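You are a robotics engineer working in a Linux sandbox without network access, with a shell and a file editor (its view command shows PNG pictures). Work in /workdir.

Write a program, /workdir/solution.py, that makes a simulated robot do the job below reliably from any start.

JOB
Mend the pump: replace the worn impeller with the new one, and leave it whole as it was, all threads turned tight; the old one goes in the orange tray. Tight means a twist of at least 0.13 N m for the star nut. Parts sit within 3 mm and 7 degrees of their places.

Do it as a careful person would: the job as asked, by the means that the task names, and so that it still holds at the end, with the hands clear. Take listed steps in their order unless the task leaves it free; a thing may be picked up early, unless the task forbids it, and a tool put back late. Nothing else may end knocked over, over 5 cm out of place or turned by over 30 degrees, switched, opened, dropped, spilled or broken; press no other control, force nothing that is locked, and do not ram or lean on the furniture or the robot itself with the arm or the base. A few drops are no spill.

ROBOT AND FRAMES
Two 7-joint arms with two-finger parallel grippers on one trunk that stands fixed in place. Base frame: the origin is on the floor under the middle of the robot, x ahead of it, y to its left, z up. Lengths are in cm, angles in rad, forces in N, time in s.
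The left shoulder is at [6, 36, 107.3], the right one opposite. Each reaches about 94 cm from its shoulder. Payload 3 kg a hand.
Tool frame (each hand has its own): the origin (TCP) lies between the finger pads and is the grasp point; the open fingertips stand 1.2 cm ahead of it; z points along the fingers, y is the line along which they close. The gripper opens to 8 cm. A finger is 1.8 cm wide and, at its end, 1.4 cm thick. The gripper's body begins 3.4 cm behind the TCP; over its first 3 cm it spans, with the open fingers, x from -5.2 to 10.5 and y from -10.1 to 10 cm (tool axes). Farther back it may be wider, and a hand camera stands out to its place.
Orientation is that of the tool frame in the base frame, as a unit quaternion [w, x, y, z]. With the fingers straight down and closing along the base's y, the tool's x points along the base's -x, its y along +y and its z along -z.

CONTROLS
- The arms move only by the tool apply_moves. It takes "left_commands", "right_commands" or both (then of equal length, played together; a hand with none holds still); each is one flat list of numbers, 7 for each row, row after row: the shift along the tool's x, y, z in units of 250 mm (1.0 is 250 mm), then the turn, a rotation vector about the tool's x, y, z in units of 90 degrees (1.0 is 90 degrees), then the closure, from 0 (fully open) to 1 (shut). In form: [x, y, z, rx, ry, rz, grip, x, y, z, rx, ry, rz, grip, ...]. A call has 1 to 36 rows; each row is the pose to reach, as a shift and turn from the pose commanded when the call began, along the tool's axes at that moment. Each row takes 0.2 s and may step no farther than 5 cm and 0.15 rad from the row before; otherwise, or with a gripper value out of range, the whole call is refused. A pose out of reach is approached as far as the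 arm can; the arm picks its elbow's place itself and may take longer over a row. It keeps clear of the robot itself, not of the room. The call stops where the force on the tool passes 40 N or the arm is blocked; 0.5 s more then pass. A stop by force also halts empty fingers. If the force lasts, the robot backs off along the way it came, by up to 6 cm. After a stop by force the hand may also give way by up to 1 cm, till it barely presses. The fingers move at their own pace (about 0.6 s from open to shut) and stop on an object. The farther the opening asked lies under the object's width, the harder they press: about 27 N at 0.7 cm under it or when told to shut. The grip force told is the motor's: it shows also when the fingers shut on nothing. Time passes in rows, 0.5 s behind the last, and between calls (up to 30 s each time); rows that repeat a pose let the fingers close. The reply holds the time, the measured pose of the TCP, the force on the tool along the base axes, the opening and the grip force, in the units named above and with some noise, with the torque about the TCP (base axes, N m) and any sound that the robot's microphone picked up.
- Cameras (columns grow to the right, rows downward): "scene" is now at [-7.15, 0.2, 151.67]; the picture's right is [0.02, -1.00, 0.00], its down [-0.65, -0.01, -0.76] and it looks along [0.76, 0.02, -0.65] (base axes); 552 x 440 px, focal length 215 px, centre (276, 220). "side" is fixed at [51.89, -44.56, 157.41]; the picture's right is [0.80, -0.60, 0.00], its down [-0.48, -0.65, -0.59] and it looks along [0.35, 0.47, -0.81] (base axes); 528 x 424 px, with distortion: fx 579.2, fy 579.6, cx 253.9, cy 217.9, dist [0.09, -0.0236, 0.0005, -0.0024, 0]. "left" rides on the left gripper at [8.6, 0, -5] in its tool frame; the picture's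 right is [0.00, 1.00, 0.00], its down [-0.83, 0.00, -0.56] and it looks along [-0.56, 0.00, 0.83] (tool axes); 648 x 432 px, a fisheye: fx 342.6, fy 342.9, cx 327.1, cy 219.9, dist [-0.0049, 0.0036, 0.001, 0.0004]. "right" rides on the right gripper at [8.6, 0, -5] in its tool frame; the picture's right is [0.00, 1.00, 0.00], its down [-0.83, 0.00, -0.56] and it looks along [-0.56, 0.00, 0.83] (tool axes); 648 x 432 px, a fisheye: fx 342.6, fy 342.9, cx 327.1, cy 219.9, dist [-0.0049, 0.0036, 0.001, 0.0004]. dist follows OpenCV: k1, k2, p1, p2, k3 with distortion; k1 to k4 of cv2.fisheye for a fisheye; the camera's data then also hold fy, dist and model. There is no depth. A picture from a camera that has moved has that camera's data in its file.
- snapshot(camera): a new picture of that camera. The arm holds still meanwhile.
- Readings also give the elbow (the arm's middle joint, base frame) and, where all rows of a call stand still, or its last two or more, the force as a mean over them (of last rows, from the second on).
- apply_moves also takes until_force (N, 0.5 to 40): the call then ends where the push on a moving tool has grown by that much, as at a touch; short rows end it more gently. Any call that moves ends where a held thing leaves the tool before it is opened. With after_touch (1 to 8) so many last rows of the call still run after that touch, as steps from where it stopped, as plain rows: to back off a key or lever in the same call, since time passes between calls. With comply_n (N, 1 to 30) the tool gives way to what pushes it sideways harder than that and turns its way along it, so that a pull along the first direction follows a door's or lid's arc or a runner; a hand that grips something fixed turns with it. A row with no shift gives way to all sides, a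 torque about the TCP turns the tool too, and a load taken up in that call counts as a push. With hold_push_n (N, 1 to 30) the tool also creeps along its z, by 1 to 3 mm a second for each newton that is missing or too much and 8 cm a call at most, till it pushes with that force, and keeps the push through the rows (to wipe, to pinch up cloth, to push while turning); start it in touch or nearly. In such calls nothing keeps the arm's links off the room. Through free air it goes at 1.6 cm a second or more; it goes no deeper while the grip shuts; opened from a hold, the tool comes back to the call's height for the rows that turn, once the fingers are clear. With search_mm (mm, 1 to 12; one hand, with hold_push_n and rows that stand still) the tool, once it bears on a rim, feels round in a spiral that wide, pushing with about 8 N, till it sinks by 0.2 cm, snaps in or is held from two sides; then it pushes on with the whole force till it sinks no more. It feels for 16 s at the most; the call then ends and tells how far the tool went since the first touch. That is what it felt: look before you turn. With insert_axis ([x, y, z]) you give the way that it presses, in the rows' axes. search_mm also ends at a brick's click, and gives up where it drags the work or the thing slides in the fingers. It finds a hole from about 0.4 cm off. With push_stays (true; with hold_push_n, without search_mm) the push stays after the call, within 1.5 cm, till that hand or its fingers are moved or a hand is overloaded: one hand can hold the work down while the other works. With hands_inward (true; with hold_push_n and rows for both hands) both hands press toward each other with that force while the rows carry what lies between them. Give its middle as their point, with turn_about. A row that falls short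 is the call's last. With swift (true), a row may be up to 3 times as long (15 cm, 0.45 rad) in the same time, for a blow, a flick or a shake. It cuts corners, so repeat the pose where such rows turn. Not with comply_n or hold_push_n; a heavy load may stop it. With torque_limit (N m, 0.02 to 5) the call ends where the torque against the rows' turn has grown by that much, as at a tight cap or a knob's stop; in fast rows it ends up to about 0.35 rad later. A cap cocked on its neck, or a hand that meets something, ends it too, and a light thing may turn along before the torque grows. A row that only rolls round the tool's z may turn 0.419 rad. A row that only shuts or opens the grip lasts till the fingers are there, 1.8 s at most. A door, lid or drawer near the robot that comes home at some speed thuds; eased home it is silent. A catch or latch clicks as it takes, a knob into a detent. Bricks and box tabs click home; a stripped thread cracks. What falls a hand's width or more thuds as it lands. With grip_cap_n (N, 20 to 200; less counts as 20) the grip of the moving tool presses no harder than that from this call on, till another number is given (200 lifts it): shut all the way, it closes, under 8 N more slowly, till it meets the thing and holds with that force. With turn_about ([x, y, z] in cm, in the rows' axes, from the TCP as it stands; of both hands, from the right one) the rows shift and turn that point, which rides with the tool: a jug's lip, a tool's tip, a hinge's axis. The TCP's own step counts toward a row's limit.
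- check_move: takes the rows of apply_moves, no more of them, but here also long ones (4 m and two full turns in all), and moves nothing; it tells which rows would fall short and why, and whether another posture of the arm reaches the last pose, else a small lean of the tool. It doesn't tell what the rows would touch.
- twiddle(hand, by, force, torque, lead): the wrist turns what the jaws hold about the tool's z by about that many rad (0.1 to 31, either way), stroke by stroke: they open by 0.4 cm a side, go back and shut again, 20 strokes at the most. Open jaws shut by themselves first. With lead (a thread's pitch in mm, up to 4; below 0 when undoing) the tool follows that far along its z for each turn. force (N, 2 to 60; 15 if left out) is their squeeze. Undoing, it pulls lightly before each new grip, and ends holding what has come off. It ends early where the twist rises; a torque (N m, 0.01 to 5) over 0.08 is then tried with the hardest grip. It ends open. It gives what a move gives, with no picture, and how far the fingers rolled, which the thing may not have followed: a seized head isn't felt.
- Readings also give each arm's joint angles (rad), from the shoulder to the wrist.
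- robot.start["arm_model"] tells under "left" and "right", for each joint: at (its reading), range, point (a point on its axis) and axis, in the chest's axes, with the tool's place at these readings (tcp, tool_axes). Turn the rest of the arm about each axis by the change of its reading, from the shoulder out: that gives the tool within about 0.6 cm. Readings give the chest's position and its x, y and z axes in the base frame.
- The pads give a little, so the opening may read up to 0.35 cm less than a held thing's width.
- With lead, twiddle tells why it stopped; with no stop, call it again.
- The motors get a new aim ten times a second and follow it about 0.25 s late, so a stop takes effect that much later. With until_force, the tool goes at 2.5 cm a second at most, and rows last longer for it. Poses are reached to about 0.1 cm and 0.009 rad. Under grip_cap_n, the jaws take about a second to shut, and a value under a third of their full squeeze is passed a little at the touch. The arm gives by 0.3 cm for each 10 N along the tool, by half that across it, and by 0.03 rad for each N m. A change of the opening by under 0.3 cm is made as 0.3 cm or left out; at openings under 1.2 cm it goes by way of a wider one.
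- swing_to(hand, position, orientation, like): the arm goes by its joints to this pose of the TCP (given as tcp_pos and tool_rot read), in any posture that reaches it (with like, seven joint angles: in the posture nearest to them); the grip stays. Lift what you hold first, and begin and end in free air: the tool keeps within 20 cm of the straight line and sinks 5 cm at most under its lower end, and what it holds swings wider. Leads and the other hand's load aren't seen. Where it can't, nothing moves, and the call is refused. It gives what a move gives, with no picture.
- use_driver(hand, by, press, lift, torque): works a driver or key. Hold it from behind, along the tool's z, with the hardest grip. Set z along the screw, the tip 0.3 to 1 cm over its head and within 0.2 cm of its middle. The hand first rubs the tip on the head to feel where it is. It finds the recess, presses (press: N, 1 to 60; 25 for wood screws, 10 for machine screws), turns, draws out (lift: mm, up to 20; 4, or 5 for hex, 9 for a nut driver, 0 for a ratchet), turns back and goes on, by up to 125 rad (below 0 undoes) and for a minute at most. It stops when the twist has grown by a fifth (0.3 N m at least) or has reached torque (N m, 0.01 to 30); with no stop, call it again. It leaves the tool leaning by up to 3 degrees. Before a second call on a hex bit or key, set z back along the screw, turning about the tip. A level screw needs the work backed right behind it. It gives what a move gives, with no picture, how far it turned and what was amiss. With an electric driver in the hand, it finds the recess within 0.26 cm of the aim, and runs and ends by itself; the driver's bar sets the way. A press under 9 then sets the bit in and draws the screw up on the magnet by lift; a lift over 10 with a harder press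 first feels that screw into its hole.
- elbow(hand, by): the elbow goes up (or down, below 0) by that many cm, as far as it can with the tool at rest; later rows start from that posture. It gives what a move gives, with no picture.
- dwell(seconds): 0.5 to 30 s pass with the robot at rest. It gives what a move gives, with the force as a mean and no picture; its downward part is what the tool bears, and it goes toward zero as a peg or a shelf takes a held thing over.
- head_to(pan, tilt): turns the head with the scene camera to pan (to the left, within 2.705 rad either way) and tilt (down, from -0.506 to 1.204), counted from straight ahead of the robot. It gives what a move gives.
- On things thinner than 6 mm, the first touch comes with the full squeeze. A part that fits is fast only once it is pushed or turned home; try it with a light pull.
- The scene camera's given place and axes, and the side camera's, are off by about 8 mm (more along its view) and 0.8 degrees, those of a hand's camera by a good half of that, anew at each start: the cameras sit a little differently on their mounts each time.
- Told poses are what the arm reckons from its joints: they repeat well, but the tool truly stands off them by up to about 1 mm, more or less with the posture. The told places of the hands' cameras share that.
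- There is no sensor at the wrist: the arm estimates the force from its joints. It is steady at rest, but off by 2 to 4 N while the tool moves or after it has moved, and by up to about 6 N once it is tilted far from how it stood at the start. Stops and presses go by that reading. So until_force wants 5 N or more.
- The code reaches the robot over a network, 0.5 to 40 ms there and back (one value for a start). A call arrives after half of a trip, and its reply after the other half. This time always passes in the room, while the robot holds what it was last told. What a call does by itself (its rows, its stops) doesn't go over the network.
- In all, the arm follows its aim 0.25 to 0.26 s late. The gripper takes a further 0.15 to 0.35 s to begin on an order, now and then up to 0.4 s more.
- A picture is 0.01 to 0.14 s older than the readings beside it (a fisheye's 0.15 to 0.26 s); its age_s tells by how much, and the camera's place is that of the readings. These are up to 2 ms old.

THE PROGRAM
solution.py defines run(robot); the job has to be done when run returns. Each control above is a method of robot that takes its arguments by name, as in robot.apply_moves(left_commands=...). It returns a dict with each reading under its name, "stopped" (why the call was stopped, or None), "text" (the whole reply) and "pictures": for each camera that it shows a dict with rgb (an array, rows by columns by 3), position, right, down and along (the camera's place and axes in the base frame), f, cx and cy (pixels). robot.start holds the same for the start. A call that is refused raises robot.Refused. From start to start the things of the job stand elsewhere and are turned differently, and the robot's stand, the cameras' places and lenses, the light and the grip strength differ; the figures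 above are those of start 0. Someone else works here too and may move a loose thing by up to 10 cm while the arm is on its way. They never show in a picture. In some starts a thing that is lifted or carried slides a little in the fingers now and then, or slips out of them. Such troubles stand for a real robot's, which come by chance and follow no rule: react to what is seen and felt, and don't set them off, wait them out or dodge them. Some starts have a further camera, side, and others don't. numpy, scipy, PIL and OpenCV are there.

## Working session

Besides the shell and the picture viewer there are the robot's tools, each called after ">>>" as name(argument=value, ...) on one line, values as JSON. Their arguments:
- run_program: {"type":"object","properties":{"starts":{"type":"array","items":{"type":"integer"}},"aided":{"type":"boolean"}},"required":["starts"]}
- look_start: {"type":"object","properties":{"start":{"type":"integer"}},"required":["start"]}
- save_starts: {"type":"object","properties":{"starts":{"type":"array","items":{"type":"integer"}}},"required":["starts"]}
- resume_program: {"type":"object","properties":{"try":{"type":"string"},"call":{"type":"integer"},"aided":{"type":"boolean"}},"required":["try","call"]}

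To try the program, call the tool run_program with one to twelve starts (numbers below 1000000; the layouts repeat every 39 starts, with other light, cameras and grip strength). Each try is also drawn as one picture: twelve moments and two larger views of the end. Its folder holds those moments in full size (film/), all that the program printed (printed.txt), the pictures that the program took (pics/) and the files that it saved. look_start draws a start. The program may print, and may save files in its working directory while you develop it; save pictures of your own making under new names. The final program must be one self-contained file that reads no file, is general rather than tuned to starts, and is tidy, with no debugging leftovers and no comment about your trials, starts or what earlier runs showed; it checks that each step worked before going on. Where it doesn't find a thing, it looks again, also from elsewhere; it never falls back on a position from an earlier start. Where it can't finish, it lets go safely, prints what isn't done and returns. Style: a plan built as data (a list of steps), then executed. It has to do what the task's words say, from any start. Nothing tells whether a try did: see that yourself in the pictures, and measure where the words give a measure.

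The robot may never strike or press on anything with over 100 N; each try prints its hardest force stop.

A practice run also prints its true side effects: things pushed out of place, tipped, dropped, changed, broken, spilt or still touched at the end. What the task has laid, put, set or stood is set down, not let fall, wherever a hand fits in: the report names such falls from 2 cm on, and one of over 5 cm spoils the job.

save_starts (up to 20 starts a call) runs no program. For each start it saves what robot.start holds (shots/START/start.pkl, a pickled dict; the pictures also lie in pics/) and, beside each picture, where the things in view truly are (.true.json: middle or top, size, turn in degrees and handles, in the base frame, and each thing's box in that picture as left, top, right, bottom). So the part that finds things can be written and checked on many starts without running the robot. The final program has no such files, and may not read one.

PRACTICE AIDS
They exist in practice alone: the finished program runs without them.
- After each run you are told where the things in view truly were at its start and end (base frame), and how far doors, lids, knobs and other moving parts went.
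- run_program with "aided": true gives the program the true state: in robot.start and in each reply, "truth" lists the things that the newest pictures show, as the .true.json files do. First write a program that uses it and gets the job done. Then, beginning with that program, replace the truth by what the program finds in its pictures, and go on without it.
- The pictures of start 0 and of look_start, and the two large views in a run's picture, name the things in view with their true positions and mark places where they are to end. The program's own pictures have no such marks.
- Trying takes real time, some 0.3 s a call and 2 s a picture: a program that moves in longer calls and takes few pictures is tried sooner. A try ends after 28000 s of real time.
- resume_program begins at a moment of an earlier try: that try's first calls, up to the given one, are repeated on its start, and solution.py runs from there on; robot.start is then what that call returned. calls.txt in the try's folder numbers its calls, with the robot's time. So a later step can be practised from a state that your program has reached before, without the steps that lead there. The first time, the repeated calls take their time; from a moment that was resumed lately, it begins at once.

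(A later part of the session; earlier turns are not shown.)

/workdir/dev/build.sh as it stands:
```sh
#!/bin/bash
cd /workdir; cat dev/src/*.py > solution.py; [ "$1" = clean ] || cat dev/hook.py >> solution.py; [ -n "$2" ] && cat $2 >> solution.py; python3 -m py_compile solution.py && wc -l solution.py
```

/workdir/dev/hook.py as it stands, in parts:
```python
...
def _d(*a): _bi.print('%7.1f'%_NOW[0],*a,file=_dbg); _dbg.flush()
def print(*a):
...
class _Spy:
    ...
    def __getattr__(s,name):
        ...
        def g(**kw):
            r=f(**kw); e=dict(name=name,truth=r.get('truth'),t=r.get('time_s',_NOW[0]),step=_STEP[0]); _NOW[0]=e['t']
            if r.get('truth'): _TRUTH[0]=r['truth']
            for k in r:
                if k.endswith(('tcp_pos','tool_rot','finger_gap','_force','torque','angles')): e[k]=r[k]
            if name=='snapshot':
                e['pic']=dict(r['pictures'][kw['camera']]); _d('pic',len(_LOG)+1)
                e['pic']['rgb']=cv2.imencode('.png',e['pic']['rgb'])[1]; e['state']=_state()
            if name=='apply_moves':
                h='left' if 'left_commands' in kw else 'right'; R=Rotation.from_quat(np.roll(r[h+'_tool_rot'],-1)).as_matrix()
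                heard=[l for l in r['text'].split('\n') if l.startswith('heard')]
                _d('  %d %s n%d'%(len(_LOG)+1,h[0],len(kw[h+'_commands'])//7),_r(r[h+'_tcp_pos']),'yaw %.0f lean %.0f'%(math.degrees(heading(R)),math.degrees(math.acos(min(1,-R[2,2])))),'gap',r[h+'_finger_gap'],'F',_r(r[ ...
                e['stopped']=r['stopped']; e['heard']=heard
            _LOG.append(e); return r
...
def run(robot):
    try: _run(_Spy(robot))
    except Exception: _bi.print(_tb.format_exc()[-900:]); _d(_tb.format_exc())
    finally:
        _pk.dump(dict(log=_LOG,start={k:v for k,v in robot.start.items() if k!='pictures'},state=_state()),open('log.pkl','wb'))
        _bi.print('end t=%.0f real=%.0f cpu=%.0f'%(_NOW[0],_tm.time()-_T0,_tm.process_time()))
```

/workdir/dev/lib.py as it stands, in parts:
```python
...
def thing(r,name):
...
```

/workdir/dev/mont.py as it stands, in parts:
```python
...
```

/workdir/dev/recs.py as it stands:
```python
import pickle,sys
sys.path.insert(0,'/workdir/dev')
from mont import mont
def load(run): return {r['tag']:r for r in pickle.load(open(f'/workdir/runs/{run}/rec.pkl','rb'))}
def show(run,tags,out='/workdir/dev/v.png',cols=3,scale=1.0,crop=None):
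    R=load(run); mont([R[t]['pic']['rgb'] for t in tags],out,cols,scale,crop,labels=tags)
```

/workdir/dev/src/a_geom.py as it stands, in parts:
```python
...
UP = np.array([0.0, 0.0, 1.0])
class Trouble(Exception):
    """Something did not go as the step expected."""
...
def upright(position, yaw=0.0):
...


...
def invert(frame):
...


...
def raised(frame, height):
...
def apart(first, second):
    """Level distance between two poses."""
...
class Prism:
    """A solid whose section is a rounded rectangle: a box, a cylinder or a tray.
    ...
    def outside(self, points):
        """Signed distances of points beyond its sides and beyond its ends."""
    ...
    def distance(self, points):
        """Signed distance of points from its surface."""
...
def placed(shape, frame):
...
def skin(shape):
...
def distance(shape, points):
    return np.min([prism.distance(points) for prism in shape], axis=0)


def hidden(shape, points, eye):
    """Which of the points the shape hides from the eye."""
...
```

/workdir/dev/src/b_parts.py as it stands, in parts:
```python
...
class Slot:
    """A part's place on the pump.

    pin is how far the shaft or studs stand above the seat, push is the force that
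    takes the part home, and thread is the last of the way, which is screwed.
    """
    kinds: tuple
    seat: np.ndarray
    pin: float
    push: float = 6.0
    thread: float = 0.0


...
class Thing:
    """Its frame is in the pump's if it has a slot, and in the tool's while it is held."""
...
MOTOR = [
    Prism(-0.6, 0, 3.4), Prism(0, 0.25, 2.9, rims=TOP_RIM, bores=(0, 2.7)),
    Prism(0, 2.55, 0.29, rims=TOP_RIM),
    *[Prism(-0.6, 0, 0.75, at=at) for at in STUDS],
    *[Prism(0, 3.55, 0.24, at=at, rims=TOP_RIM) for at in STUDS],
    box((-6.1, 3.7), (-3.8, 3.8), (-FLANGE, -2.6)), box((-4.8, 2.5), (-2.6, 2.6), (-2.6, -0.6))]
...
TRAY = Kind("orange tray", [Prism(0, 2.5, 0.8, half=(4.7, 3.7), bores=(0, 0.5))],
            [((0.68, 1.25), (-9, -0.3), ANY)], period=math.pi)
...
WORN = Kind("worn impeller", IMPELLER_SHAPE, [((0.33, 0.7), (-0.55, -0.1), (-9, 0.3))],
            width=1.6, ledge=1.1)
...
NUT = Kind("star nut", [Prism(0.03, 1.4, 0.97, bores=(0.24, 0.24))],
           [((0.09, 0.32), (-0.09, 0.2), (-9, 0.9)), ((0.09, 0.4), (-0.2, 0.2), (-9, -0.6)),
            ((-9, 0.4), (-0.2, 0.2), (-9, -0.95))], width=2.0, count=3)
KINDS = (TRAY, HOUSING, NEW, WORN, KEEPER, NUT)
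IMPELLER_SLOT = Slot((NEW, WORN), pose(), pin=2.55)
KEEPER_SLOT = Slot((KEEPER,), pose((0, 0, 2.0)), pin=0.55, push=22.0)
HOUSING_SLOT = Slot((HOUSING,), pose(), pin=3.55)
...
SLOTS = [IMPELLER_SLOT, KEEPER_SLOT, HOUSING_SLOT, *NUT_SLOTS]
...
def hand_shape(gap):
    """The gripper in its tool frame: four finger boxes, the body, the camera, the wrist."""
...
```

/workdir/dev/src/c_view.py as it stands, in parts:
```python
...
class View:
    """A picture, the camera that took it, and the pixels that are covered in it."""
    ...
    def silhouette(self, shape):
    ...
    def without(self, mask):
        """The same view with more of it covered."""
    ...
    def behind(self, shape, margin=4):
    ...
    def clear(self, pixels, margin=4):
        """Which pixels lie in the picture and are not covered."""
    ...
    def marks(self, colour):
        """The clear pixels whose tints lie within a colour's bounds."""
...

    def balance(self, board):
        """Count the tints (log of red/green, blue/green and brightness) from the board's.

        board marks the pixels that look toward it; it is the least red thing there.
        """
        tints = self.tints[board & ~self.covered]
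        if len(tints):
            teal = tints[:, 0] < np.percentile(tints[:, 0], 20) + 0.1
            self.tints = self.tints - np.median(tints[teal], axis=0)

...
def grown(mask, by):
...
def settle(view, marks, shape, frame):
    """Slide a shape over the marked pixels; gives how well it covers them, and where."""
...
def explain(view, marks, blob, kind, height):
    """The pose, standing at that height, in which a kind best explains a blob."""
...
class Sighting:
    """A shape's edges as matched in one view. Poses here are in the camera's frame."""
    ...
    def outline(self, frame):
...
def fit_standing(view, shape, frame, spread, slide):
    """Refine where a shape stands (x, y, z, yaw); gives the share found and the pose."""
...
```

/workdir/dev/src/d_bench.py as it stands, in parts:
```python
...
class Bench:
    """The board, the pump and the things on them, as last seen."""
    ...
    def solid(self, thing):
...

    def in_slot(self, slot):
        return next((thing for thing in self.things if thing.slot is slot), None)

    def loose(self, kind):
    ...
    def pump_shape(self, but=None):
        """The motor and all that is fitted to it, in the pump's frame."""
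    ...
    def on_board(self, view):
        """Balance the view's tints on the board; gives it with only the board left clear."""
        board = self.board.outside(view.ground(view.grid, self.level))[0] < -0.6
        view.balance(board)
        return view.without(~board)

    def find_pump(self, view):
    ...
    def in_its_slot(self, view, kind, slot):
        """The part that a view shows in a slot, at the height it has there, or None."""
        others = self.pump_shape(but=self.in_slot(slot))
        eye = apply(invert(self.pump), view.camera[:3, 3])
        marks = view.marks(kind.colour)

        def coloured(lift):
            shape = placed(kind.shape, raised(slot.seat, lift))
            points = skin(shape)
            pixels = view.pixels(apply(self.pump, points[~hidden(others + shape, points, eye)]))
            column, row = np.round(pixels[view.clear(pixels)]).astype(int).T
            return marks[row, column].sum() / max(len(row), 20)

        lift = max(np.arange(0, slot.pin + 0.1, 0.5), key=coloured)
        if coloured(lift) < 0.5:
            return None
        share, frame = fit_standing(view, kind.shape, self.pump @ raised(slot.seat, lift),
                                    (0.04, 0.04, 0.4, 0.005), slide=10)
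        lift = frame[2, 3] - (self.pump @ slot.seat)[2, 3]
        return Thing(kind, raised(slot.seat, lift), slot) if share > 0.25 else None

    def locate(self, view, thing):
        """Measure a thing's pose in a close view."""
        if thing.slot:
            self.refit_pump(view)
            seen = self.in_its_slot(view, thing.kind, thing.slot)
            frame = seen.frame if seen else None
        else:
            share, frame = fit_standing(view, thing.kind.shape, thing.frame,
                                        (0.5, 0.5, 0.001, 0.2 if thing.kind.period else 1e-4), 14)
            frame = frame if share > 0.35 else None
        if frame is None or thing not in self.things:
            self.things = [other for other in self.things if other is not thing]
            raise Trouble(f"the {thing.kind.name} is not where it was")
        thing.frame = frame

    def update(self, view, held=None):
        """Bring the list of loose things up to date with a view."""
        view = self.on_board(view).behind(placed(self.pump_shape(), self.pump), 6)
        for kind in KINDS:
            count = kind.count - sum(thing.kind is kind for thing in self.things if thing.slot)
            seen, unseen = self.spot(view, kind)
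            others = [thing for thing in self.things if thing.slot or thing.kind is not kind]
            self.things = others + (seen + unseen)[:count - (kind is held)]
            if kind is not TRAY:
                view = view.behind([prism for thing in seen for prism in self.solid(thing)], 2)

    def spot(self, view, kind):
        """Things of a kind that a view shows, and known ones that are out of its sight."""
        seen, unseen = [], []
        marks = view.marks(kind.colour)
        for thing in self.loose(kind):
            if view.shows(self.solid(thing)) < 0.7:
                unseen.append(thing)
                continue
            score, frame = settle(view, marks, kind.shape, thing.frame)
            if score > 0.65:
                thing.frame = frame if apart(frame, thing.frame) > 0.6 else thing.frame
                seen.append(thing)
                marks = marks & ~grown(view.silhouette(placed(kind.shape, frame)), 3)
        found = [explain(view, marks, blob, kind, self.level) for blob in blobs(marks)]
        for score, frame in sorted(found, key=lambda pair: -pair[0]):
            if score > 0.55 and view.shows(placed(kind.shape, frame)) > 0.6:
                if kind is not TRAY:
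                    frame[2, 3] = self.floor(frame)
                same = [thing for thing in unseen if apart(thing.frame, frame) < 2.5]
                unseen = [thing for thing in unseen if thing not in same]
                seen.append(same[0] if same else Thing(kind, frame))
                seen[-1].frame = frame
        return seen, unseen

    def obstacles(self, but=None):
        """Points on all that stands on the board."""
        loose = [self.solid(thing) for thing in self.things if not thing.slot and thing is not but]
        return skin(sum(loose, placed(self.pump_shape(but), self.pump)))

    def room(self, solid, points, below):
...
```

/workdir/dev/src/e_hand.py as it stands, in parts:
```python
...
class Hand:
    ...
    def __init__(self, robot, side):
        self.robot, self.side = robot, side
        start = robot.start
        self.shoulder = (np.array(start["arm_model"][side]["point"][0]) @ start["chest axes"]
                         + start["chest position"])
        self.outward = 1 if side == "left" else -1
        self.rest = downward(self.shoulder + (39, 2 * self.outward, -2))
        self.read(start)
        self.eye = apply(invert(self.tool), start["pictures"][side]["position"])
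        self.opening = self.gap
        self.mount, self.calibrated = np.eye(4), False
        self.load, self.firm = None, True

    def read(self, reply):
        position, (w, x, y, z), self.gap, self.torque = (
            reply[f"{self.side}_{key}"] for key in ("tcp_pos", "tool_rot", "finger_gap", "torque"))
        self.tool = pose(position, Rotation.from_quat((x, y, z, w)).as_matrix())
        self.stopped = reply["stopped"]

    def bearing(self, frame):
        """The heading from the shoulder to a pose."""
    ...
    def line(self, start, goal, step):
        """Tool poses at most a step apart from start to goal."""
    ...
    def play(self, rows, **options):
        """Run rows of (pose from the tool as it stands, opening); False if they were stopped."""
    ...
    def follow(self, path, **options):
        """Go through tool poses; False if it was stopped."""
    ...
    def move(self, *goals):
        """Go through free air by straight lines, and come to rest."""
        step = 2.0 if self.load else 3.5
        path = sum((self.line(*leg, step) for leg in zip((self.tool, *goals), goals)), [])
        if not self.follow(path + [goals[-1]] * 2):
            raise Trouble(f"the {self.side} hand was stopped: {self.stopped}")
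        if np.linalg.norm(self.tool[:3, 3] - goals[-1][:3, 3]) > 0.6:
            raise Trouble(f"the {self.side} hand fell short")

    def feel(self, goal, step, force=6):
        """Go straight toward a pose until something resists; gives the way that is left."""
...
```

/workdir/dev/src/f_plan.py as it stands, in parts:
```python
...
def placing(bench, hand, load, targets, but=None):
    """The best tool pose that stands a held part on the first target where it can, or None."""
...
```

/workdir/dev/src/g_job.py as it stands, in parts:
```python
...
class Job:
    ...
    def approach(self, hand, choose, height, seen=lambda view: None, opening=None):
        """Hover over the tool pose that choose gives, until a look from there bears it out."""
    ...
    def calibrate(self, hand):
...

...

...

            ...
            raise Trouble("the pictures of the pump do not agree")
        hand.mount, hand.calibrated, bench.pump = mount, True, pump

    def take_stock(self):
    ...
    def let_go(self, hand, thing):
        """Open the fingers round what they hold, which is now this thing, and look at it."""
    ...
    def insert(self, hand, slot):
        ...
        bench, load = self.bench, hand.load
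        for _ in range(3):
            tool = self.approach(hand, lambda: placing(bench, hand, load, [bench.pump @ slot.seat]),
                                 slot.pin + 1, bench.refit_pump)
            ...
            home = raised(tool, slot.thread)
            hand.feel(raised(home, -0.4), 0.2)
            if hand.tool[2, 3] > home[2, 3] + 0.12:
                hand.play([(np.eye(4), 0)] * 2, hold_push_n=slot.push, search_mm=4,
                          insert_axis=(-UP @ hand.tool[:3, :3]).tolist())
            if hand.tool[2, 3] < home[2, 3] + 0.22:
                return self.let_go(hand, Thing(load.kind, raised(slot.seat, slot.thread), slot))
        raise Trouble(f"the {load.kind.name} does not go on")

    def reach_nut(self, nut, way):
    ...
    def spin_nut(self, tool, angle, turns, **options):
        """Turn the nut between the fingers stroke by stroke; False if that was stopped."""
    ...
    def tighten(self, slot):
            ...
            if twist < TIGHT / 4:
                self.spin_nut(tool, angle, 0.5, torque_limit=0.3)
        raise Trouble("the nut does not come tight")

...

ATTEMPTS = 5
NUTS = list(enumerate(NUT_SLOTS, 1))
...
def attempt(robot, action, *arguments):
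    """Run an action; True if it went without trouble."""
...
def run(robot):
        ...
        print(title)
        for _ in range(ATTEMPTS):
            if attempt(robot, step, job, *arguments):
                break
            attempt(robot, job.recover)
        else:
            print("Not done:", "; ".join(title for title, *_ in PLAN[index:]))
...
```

```bash
cd /workdir && cat dev/vt.py | head -30; cat > dev/rp.py <<'EOF'
import glob,pickle,sys,time,os
for _f in sorted(glob.glob('/workdir/dev/src/*.py')): exec(compile(open(_f).read(),_f,'exec'))
cv2.setNumThreads(1)
KN={k.name:k for k in KINDS}
def load(run): return pickle.load(open(f'/workdir/runs/{run}/log.pkl','rb'))
def bench_of(st):
    b=Bench(); b.level=st['level']; b.pump=st['pump']
    if st['board'] is not None: b.board=Prism(-1,0,half=st['board'][1],frame=st['board'][0])
    b.things=[Thing(KN[n],f.copy(),None if s is None else SLOTS[s]) for n,f,s in st['things']]
    return b
def side_of(e):
    p=np.array(e['pic']['position']); return int(np.argmin([np.linalg.norm(h['tool'][:3,3]-p) for h in e['state']['hands']]))
def view_of(e,mount=None):
    pic=dict(e['pic']); pic['rgb']=cv2.imdecode(pic['rgb'],1); h=e['state']['hands'][side_of(e)]
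    v=View(pic,h['mount'] if mount is None else mount).behind(placed(hand_shape(round(h['gap'],1))[:4],h['tool']),5)
    return v,h
def draw(v,shapes,img=None,z=1,col=(0,255,0)):
    img=cv2.resize(v.rgb.astype(np.uint8),None,fx=z,fy=z,interpolation=cv2.INTER_CUBIC) if img is None else img
    for shape,frame in shapes:
        s=Sighting(v,shape); px=s.outline(invert(v.camera)@frame)
        for p in px: cv2.circle(img,tuple(np.round((p+.5)*z-.5).astype(int)),0 if z<2 else 1,col,-1)
    return img
def save(name,img): cv2.imwrite('/workdir/dev/'+name,img[...,::-1])
def tile(ims,n):
    h=max(i.shape[0] for i in ims); w=max(i.shape[1] for i in ims)
    ims=[np.pad(i,((0,h-i.shape[0]),(0,w-i.shape[1]),(0,0))) for i in ims]
    while len(ims)%n: ims.append(ims[0]*0)
    return np.vstack([np.hstack(ims[i:i+n]) for i in range(0,len(ims),n)])
EOF
cat > /tmp/v1.py <<'EOF'
exec(open('/workdir/dev/rp.py').read())
ims=[]
for run,i in [('016_start0',69),('016_start3',138),('016_start25',158),('016_start25',190),('016_start0',218),('016_start25',247)]:
    e=load(run)['log'][i-1]; v,h=view_of(e); b=bench_of(e['state']); b.on_board(v)
    img=v.rgb.astype(np.uint8).copy(); m=v.marks(NUT.colour)
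    cs,_=cv2.findContours(m.astype(np.uint8),cv2.RETR_LIST,cv2.CHAIN_APPROX_NONE); cv2.drawContours(img,cs,-1,(255,0,255),1)
    ims.append(img)
save('o.png',tile(ims,2))
EOF
python3 /tmp/v1.py
```

```text
import sys,glob,time,pickle
sys.path.insert(0,'/workdir/dev')
from recs import load
from mont import mont
src=''.join(open(f).read() for f in sorted(glob.glob('/workdir/dev/src/*.py')))
exec(compile(src,'main','exec'))
from PIL import Image,ImageDraw
def tool(r): return pose(r['p'],r['R'])
def mkview(r,mount=np.eye(4)):
    v=View(r['pic'],mount,[(hand_shape(r['gap'])[:4],tool(r))]); return v
def overlay(s,frame,S=3,pad=25,box=None,gam=0.75):
    px=s.view.lens(apply(frame,s.points))
    if box is None:
        lo=np.maximum(px.min(0)-pad,0).astype(int); hi=np.minimum(px.max(0)+pad,s.view.size).astype(int)
    else: lo,hi=np.array(box[:2]),np.array(box[2:])
    im=(np.clip(s.view.rgb[lo[1]:hi[1],lo[0]:hi[0]]/255,0,1)**gam*255).astype('uint8')
    im=cv2.resize(im,None,fx=S,fy=S,interpolation=cv2.INTER_CUBIC)
    ok=(np.abs(s.misses(frame))<1.2)&(s.weights>0)
    for p,o in zip((px-lo+0.5)*S-0.5,ok): cv2.circle(im,(int(round(p[0])),int(round(p[1]))),1,(0,255,0) if o else (255,0,0),-1)
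    return im
def truth(r,name): return [t for t in r['truth'] if t['name']==name]
def calib(run,tags=('over','y30','y50','y-60','y-70','y-170','tilt'),zs=0.02):
    R=load(run); shape=HOUSING+NUTS_ON
    h=truth(R['over'],'pump housing')[0]['centre']; P=upright((h[0]+0.5,h[1],79.7)); M=np.eye(4)
    S=[Sighting(mkview(R[t]),shape) for t in tags if t in R]
    for slide in (35,8):
        def frames(x):
            m=nudged(M,x[:6]); Q=nudged(P,np.r_[x[6:9],0,0,x[9]])
            return [invert(s.view.told@m)@shifted(Q,sl) for s,sl in zip(S,x[10:].reshape(-1,3))]
        x,q=fit(S,frames,[.4,.4,.4,.01,.01,.01,1,1,zs,.05]+[0.03]*3*len(S),slide=slide); F=frames(x)
```

View /workdir/dev/o.png

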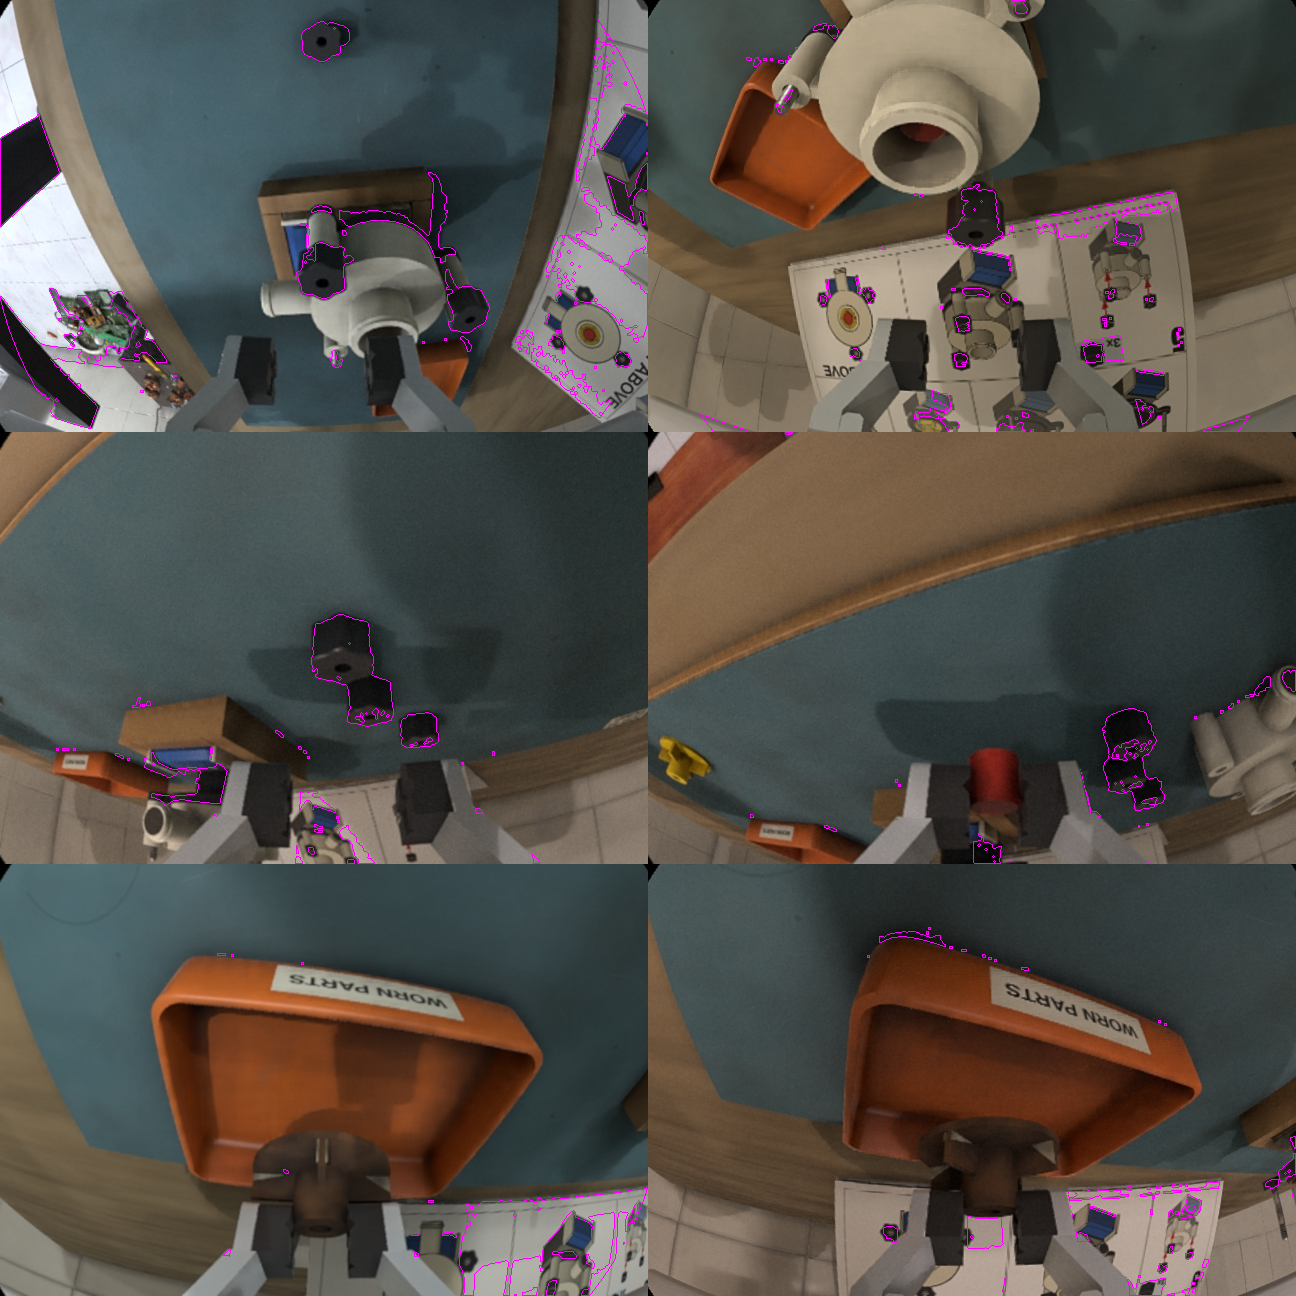

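```bash
cd /workdir && cat > /tmp/v1.py <<'EOF'
exec(open('/workdir/dev/rp.py').read())
ims=[]
for run,i,T in [('016_start0',218,(81.5,-18.5,-90)),('016_start25',247,(86.5,-8.5,-90))]:
    e=load(run)['log'][i-1]; v,h=view_of(e); b=bench_of(e['state'])
    F=upright((T[0],T[1],75.1),radians(T[2]))
    ims.append(draw(v,[(TRAY.shape,F)],z=2)[100:760,250:1150])
save('o.png',tile(ims,1))
print([t for t in e['truth'] if 'tray' in t['name'] or 'scrap' in t['name']])
EOF
python3 /tmp/v1.py
```

```text
[{'name': 'pump scrap', 'top': [86.4, -8.5, 75.5], 'size': [10.4, 8.4], 'yaw': -90.0}, {'name': 'orange tray', 'centre': [86.4, -8.5, 76.3], 'size': [11.0, 9.0, 2.5], 'yaw': -90.0, 'tilt': 0, 'foot_top_z': [75.1, 77.6]}]
```

View /workdir/dev/o.png

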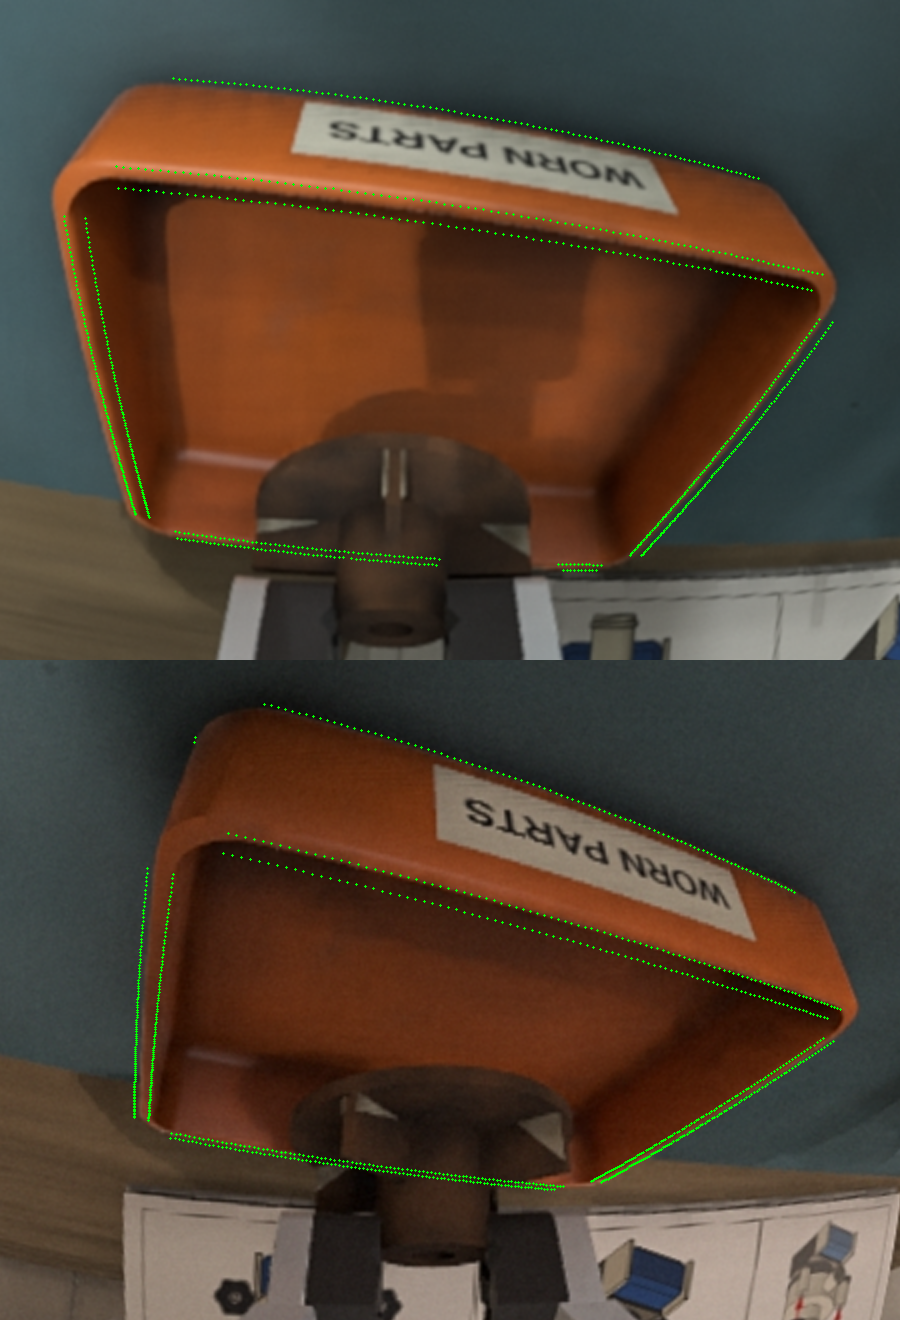

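```bash
cd /workdir && grep -n -B4 -A3 "snap\b" runs/01[0-5]*/printed.txt | cut -c1-330 | head -60; grep -n -A3 "search_mm" runs/016_start*/debug.txt | cut -c1-200 | head
```

```text
runs/012_start5/printed.txt-14-  File "<frozen runpy>", line 88, in _run_code
runs/012_start5/printed.txt-16-    got = runpy.run_path("solution.py")["run"](Robot())
runs/012_start5/printed.txt-17-  File "solution.py", line 107, in run
runs/012_start5/printed.txt:18:    L.jaw(0); snap('nut%d held'%k); L.go(L.p+[0,0,1],step=0.5); L.say('pull'); snap('nut%d up'%k); assert L.get('force')[2]>-4
runs/012_start5/printed.txt-19-                                                                                                          ^^^^^^^^^^^^^^^^^^^^
runs/012_start5/printed.txt-20-AssertionError
--
runs/013_start1/printed.txt-75-push 15 t 574.7 p [77.07, 15.97, 83.13] z [0.002, 0.004, -1.0] F [-0.5, -1.7, 1.8] T [0.16, -0.08, 0.06] gap 1.28 gf 38.8 stop stopped in row 10 (left hand): the force on the tool changed by as much as was asked; the commanded pose now lies on the row's line, as far along as the tool got
runs/013_start1/printed.txt-76-['stops so far: 1, the hardest at 40 N']
runs/013_start1/printed.txt-77-   rt1256   mpeller [77.1, 16.0, 80.7] 116.0 0;   housing [77.5, 37.0, 77.4] -90.0 0;    keeper [77.1, 16.0, 82.5] -112.0 0;   p motor [77.1, 16.0, 79.2] -90.0 0;
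runs/013_start1/printed.txt-78-push 20 t 577.7 p [77.04, 15.99, 82.98] z [0.006, 0.004, -1.0] F [-0.5, -1.3, 1.1] T [0.15, -0.14, 0.0] gap 1.28 gf 38.6 stop stopped in row 12 (left hand): the force on the tool changed by as much as was asked; the commanded pose now lies on the row's line, as far along as the tool got
runs/013_start1/printed.txt:79:['heard: snap', 'stops so far: 1, the hardest at 40 N']
runs/013_start1/printed.txt-80-   rt1268   mpeller [77.1, 16.0, 80.7] 116.0 0;   housing [77.5, 37.0, 77.4] -90.0 0;    keeper [77.0, 16.0, 82.4] -111.0 0;   p motor [77.1, 16.0, 79.2] -90.0 0;
runs/013_start1/printed.txt-81-relax t 578.5 p [76.99, 15.99, 83.0] z [-0.004, 0.004, -1.0] F [1.7, -2.5, -5.5] T [0.14, -0.2, 0.08] gap 1.28 gf 38.4 stop None
runs/013_start1/printed.txt-82-   rt1273   mpeller [77.0, 16.0, 80.7] 116.0 0;   housing [77.5, 37.0, 77.4] -90.0 0;    keeper [77.0, 16.0, 82.4] -110.0 1;   p motor [77.1, 16.0, 79.2] -90.0 0;
runs/016_start1/debug.txt:476:  899.4   364 l n2 [81.42, 15.76, 84.27] yaw -9 lean 0 gap 1.98 F [-4.4, 10.9, 6.0] {'hold_push_n': 6.0, 'search_mm': 4} 
runs/016_start1/debug.txt-477-  901.4   365 l n1 [81.36, 15.83, 84.26] yaw -9 lean 0 gap 2.88 F [-1.6, -0.2, -0.6]  
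runs/016_start1/debug.txt-478-  902.8   366 l n4 [81.32, 15.07, 87.87] yaw -9 lean 0 gap 2.88 F [-1.7, -0.3, 0.5]  
runs/016_start1/debug.txt-479-  902.8 ##   trouble: the left hand fell short
```

```bash
cd /workdir && python3 - <<'EOF'
def sub(p,a,b):
    s=open('dev/src/'+p).read(); assert s.count(a)==1,(p,a,s.count(a)); open('dev/src/'+p,'w').write(s.replace(a,b))
sub('c_view.py','''    def balance(self, board):''','''    def bears_out(self, marks, shape, others):
        """The shares of a shape that are in sight, past the others, and of those that are marked."""
        points, eye = skin(shape), self.camera[:3, 3]
        points = points[~hidden(shape, points, eye)]
        pixels = self.pixels(0.75 * points + 0.25 * points.mean(axis=0))
        in_sight = self.clear(pixels) & ~hidden(others, points, eye)
        column, row = np.round(pixels[in_sight]).astype(int).T
        return in_sight.mean(), marks[row, column].sum() / max(len(row), 12)

    def balance(self, board):''')
sub('d_bench.py','''        """Balance the view's tints on the board; gives it with only the board left clear."""
        board = self.board.outside(view.ground(view.grid, self.level))[0] < -0.6
        view.balance(board)
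        return view.without(~board)
''','''        """Balance the view's tints on the board; gives it with only the near board left clear."""
        ground, eye = view.ground(view.grid, self.level), view.camera[:3, 3]
        board = self.board.outside(ground)[0] < -0.6
        view.balance(board)
        return view.without(~board | (np.linalg.norm(ground - eye, axis=2) > 2.6 * (eye[2] - self.level)))
''')
s=open('dev/src/d_bench.py').read()
a=s.index('        others = self.pump_shape(but=self.in_slot(slot))'); b=s.index('        lift = max(np.arange(0, slot.pin')
s=s[:a]+'''        others = placed(self.pump_shape(but=self.in_slot(slot)), self.pump)
        marks = view.marks(kind.colour)

        def coloured(lift):
            shape = placed(kind.shape, self.pump @ raised(slot.seat, lift))
            return view.bears_out(marks, shape, others)[1]

'''+s[b:]
a=s.index('            share, frame = fit_standing(view, thing.kind.shape, thing.frame,'); b=s.index('        if frame is None or thing not in')
s=s[:a]+'''            kind = thing.kind
            score, frame = settle(view, view.marks(kind.colour), kind.shape, thing.frame)
            share, frame = fit_standing(view, kind.shape, frame if score > 0.7 else thing.frame,
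                                        (0.5, 0.5, 0.001, 0.2 if kind.period else 1e-4), 14)
            frame = frame if share > (0.15 if kind is TRAY else 0.35) else None
'''+s[b:]
a=s.index('        for thing in self.loose(kind):\n            if view.shows'); b=s.index('        found = [explain(view, marks, blob, kind, self.level)')
s=s[:a]+'''        for thing in self.loose(kind):
            others = [prism for other in self.things if other is not thing or kind is WORN
                      for prism in self.solid(other) if other is not thing]
            in_sight, marked = view.bears_out(marks, self.solid(thing), others)
            if in_sight < 0.6:
                unseen.append(thing)
            elif marked > 0.6:
                seen.append(thing)
        marks &= ~grown(view.silhouette([prism for thing in seen for prism in self.solid(thing)]), 3)
'''.replace('''[prism for other in self.things if other is not thing or kind is WORN
                      for prism in self.solid(other) if other is not thing]''','self.solids(other for other in self.things if other is not thing)').replace('[prism for thing in seen for prism in self.solid(thing)]','self.solids(seen)')+s[b:]
s=s.replace("view.behind([prism for thing in seen for prism in self.solid(thing)], 2)","view.behind(self.solids(seen), 2)")
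s=s.replace('''    def in_slot(self, slot):''','''    def solids(self, things):
        return [prism for thing in things for prism in self.solid(thing)]

    def in_slot(self, slot):''')
s=s.replace('''        loose = [self.solid(thing) for thing in self.things if not thing.slot and thing is not but]
        return skin(sum(loose, placed(self.pump_shape(but), self.pump)))
''','''        others = self.solids(thing for thing in self.things if thing is not but)
        return skin(placed(MOTOR, self.pump) + others)
''')
open('dev/src/d_bench.py','w').write(s)
sub('a_geom.py','    return np.min([prism.distance(points) for prism in shape], axis=0)','    return np.min([prism.distance(points) for prism in shape], axis=0)')
sub('b_parts.py','''    pin is how far the shaft or studs stand above the seat, push is the force that
    takes the part home, and thread is the last of the way, which is screwed.''','''    pin is how far the shaft or studs stand above the seat. The last of the way may
    be a thread of some length, or a push that snaps the part home.''')
sub('b_parts.py','''    push: float = 6.0
    thread: float = 0.0''','''    thread: float = 0.0
    snaps: bool = False''')
sub('b_parts.py','pin=0.55, push=22.0','pin=0.55, snaps=True')
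sub('e_hand.py','''        self.stopped = reply["stopped"]
''','''        self.stopped = reply["stopped"]
        self.heard += "".join(line for line in reply["text"].splitlines() if line.startswith("heard"))
''')
sub('e_hand.py','''        self.read(start)
''','''        self.heard = ""
        self.read(start)
''')
sub('e_hand.py','''        if not self.follow(path + [goals[-1]] * 2):
            raise Trouble(f"the {self.side} hand was stopped: {self.stopped}")
        if np.linalg.norm(self.tool[:3, 3] - goals[-1][:3, 3]) > 0.6:
            raise Trouble(f"the {self.side} hand fell short")
''','''        for _ in range(2):
            if not self.follow(path + [goals[-1]] * 2):
                raise Trouble(f"the {self.side} hand was stopped: {self.stopped}")
            if np.linalg.norm(self.tool[:3, 3] - goals[-1][:3, 3]) < 0.5:
                return
            path = self.line(self.tool, goals[-1], step)
        raise Trouble(f"the {self.side} hand fell short")
''')
sub('g_job.py','''        for _ in range(3):
            tool = self.approach(hand, lambda: placing(bench, hand, load, [bench.pump @ slot.seat]),''','''        for search_mm in (2, 3, 4):
            tool = self.approach(hand, lambda: placing(bench, hand, load, [bench.pump @ slot.seat]),''')
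sub('g_job.py','''            hand.feel(raised(home, -0.4), 0.2)
            if hand.tool[2, 3] > home[2, 3] + 0.12:
                hand.play([(np.eye(4), 0)] * 2, hold_push_n=slot.push, search_mm=4,
                          insert_axis=(-UP @ hand.tool[:3, :3]).tolist())
            if hand.tool[2, 3] < home[2, 3] + 0.22:
                return self.let_go(hand, Thing(load.kind, raised(slot.seat, slot.thread), slot))
        raise Trouble(f"the {load.kind.name} does not go on")
''','''            for force in (6, 8):
                if hand.tool[2, 3] > home[2, 3] + 0.2:
                    hand.feel(raised(home, -0.4), 0.2, force)
            if hand.tool[2, 3] > home[2, 3] + 0.2:
                hand.play([(np.eye(4), 0)] * 2, hold_push_n=6, search_mm=search_mm,
                          insert_axis=(-UP @ hand.tool[:3, :3]).tolist())
            if hand.tool[2, 3] < home[2, 3] + 0.25 and (not slot.snaps or self.snap(hand, home)):
                return self.let_go(hand, Thing(load.kind, raised(slot.seat, slot.thread), slot))
        raise Trouble(f"the {load.kind.name} does not go on")

    def snap(self, hand, home):
        """Push the hand's load home; True once it is heard to snap in."""
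        hand.heard = ""
        for force in (23, 30):
            hand.feel(raised(home, -1.4), 0.1, force)
            if "snap" in hand.heard:
                return True
        return False
''')
sub('g_job.py','self.spin_nut(tool, angle, 0.5, torque_limit=0.3)','self.spin_nut(tool, angle, 3, torque_limit=0.3)')
sub('g_job.py','''        hand.mount, hand.calibrated, bench.pump = mount, True, pump
''','''        if not self.left.calibrated:
            bench.things = [thing for thing in bench.things if thing.slot]
        hand.mount, hand.calibrated, bench.pump = mount, True, pump
''')
sub('g_job.py','''        for _ in range(ATTEMPTS):
            if attempt(robot, step, job, *arguments):
                break
            attempt(robot, job.recover)
        else:''','''        for failed in range(ATTEMPTS):
            if (not failed or attempt(robot, job.recover)) and attempt(robot, step, job, *arguments):
                break
        else:''')
sub('g_job.py','ATTEMPTS = 5','ATTEMPTS = 6')
s=open('dev/hook.py').read()
s=s.replace("e['stopped']=r['stopped']; e['heard']=heard","e['stopped']=r['stopped']; e['heard']=heard; e['kw']=kw\n                if 'search_mm' in kw: _d('      ',r['text'][-420:].replace('\\n',' | '))")
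s=s.replace("cpu=%.0f'%(_NOW[0],_tm.time()-_T0,_tm.process_time())","cpu=%.0f rss=%d'%(_NOW[0],_tm.time()-_T0,_tm.process_time(),__import__('resource').getrusage(0).ru_maxrss//1024)")
open('dev/hook.py','w').write(s)
EOF
dev/build.sh; python3 - <<'EOF'
import pickle
st=pickle.load(open('/workdir/shots/0/start.pkl','rb')); print([k for k in st]); print(st['text'][:200])
EOF
cat > dev/t13.py <<'EOF'
"""replay bench.update on all logged pictures with the logged state; compare with the truth"""
exec(open('/workdir/dev/rp.py').read())
NM={'orange tray':'orange tray','pump housing':'housing','new impeller':'new impeller','worn impeller':'worn impeller','impeller keeper':'keeper','star nut':'star nut'}
for run in sys.argv[1:]:
    L=load(run)['log']; n=0; t0=time.time()
    for i,e in enumerate(L,1):
        if 'pic' not in e or not e['state']['hands'][0]['cal']: continue
        v,h=view_of(e); b=bench_of(e['state'])
        if not h['cal']: continue
        held=None
        if h['load']: held=KN[h['load'][0]]; v=v.behind(placed(held.shape,h['tool']@h['load'][1]),8)
        before=[(t,t.frame.copy()) for t in b.things]
        b.update(v,held); n+=1
        T=[(NM[t['name']],np.array(t['centre'])) for t in e['truth'] or [] if t['name'] in NM]
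        def err(k,f):
            c=f[:2,3]+(f[:2,0]*-0.5 if k=='housing' else 0)
            return min([np.linalg.norm(p[:2]-c) for m,p in T if m==k],default=np.nan)
        for t,f in before:
            if t not in b.things and not t.slot and not any(u.kind is t.kind and apart(u.frame,f)<2.5 for u in b.things): print(run,i,'DROP',t.kind.name,f[:2,3].round(1),'err %.1f'%err(t.kind.name,f))
        for t in b.things:
            if not t.slot and not any(t is u and np.allclose(t.frame,f) for u,f in before):
                x=err(t.kind.name,t.frame)
                if not x<0.6: print(run,i,'NEW',t.kind.name,t.frame[:2,3].round(1),'err %.1f'%x)
    print(run,n,'%.0fs'%(time.time()-t0))
EOF
python3 dev/t13.py 016_start0 016_start1 & python3 dev/t13.py 016_start3 016_start25; wait
```

```text
1455 solution.py
['stopped', 'text', 'time_s', 'left_tcp_pos', 'left_tool_rot', 'left_force', 'left_torque', 'left_finger_gap', 'left_grasp_force', 'left_joint angles', 'left_elbow', 'right_tcp_pos', 'right_tool_rot', 'right_force', 'right_torque', 'right_finger_gap', 'right_grasp_force', 'right_joint angles', 'right_elbow', 'chest position', 'chest axes', 'head pan, tilt', 'pictures', 'arm_model']
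time_s: 0.0
left_tcp_pos: [48.01, 24.17, 108.46]
left_tool_rot: [0.0, 0.0, 1.0, 0.0]
left_force: [0.0, 0.0, 0.0]
left_torque: [0.0, 0.0, 0.0]
left_finger_gap: 7.99
left_grasp_force: 0.0
left_joint ang
016_start3 26 8s
016_start25 22 DROP new impeller [68.9 -9.2] err 3.2
016_start25 57 24s
016_start0 23 DROP new impeller [80.3 12.1] err 8.2
016_start0 220 NEW orange tray [ 82.4 -18.7] err 0.9
016_start0 237 DROP orange tray [ 81.7 -18.6] err 0.3
016_start0 246 NEW orange tray [ 82.2 -18.7] err 0.8
016_start0 271 NEW orange tray [ 82.3 -18.7] err 0.8
016_start0 287 DROP orange tray [ 81.7 -18.6] err 0.3
016_start0 296 NEW orange tray [ 82.3 -18.7] err 0.8
016_start0 321 NEW orange tray [ 82.2 -18.6] err 0.8
016_start0 52 18s
016_start1 204 NEW worn impeller [83.8  2.4] err 0.6
016_start1 206 DROP orange tray [83.3  2.8] err 0.3
016_start1 218 DROP orange tray [83.3  2.8] err 0.3
016_start1 55 20s
```

```bash
cd /workdir && cat > /tmp/v1.py <<'EOF'
exec(open('/workdir/dev/rp.py').read())
ims=[]
for run,i in [('016_start0',237),('016_start1',206),('016_start25',22),('016_start0',220)]:
    e=load(run)['log'][i-1]; v,h=view_of(e); b=bench_of(e['state']); w=b.on_board(v).behind(placed(b.pump_shape(), b.pump), 6)
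    img=v.rgb.astype(np.uint8).copy(); m=w.marks(TRAY.colour); img[w.covered]//=2
    cs,_=cv2.findContours(m.astype(np.uint8),cv2.RETR_LIST,cv2.CHAIN_APPROX_NONE); cv2.drawContours(img,cs,-1,(255,0,255),1)
    for t in b.things:
        if not t.slot: print(run,i,t.kind.name,t.frame[:2,3].round(1),w.bears_out(w.marks(t.kind.colour),b.solid(t),b.solids(o for o in b.things if o is not t)))
    ims.append(img)
save('o.png',tile(ims,2))
EOF
python3 /tmp/v1.py
```

```text
016_start0 237 orange tray [ 81.7 -18.6] (np.float64(0.7083333333333334), np.float64(0.5098039215686274))
016_start0 237 housing [69.4 24.4] (np.float64(0.0), np.float64(0.0))
016_start0 237 new impeller [78.2 20.1] (np.float64(0.0), np.float64(0.0))
016_start0 237 worn impeller [ 66.7 -10.2] (np.float64(1.0), np.float64(1.0))
016_start0 237 keeper [70.9 15.4] (np.float64(0.0), np.float64(0.0))
016_start0 237 star nut [69.4 11.4] (np.float64(0.09302325581395349), np.float64(0.3333333333333333))
016_start0 237 star nut [75.4 12.4] (np.float64(0.0), np.float64(0.0))
016_start0 237 star nut [81.5 13.9] (np.float64(0.0), np.float64(0.0))
016_start1 206 orange tray [83.3  2.8] (np.float64(0.7407407407407407), np.float64(0.53125))
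016_start1 206 housing [75.2 34.5] (np.float64(0.0), np.float64(0.0))
016_start1 206 new impeller [67.9 -2. ] (np.float64(1.0), np.float64(1.0))
016_start1 206 worn impeller [83.2  2.8] (np.float64(0.0), np.float64(0.0))
016_start1 206 keeper [64.6 21.1] (np.float64(0.0), np.float64(0.0))
016_start1 206 star nut [69.1 27. ] (np.float64(0.0), np.float64(0.0))
016_start1 206 star nut [75.1 27.2] (np.float64(0.0), np.float64(0.0))
016_start1 206 star nut [81.2 27. ] (np.float64(0.0), np.float64(0.0))
016_start25 22 orange tray [86.6 -9. ] (np.float64(1.0), np.float64(0.8482142857142857))
016_start25 22 new impeller [68.9 -9.2] (np.float64(1.0), np.float64(0.24113475177304963))
016_start0 220 housing [69.4 24.4] (np.float64(0.0), np.float64(0.0))
016_start0 220 new impeller [78.2 20.1] (np.float64(0.0), np.float64(0.0))
016_start0 220 keeper [71.  15.4] (np.float64(0.0), np.float64(0.0))
016_start0 220 star nut [69.8 10.9] (np.float64(0.0), np.float64(0.0))
016_start0 220 star nut [75.4 12.4] (np.float64(0.0), np.float64(0.0))
016_start0 220 star nut [81.5 13.9] (np.float64(0.0), np.float64(0.0))
```

View /workdir/dev/o.png

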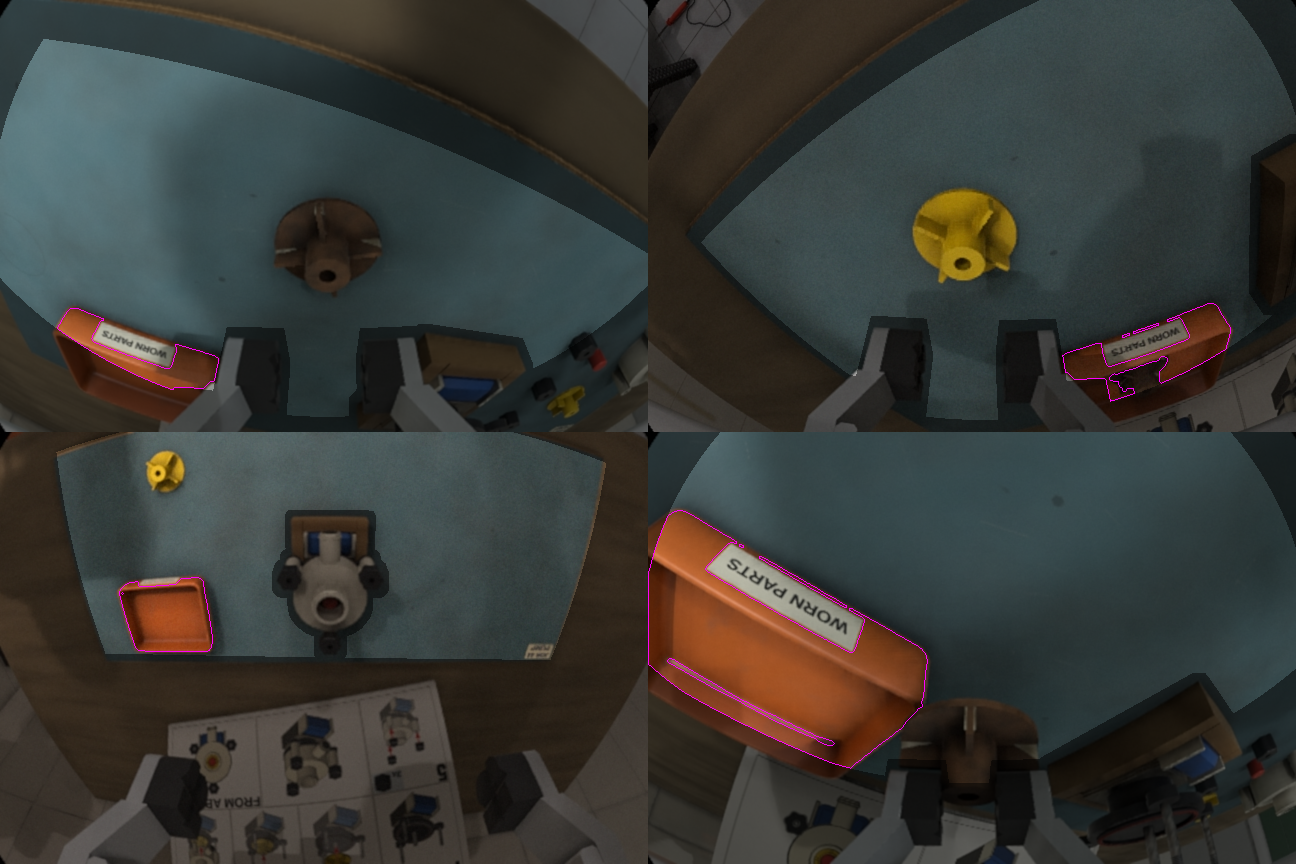

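```bash
cd /workdir && sed -i 's/elif marked > 0.6:/elif marked > 0.4:/' dev/src/d_bench.py && dev/build.sh && free -m
```

```text
1455 solution.py
               total        used        free      shared  buff/cache   available
Mem:            3984         323        3513          13         369        3661
Swap:              0           0           0
```

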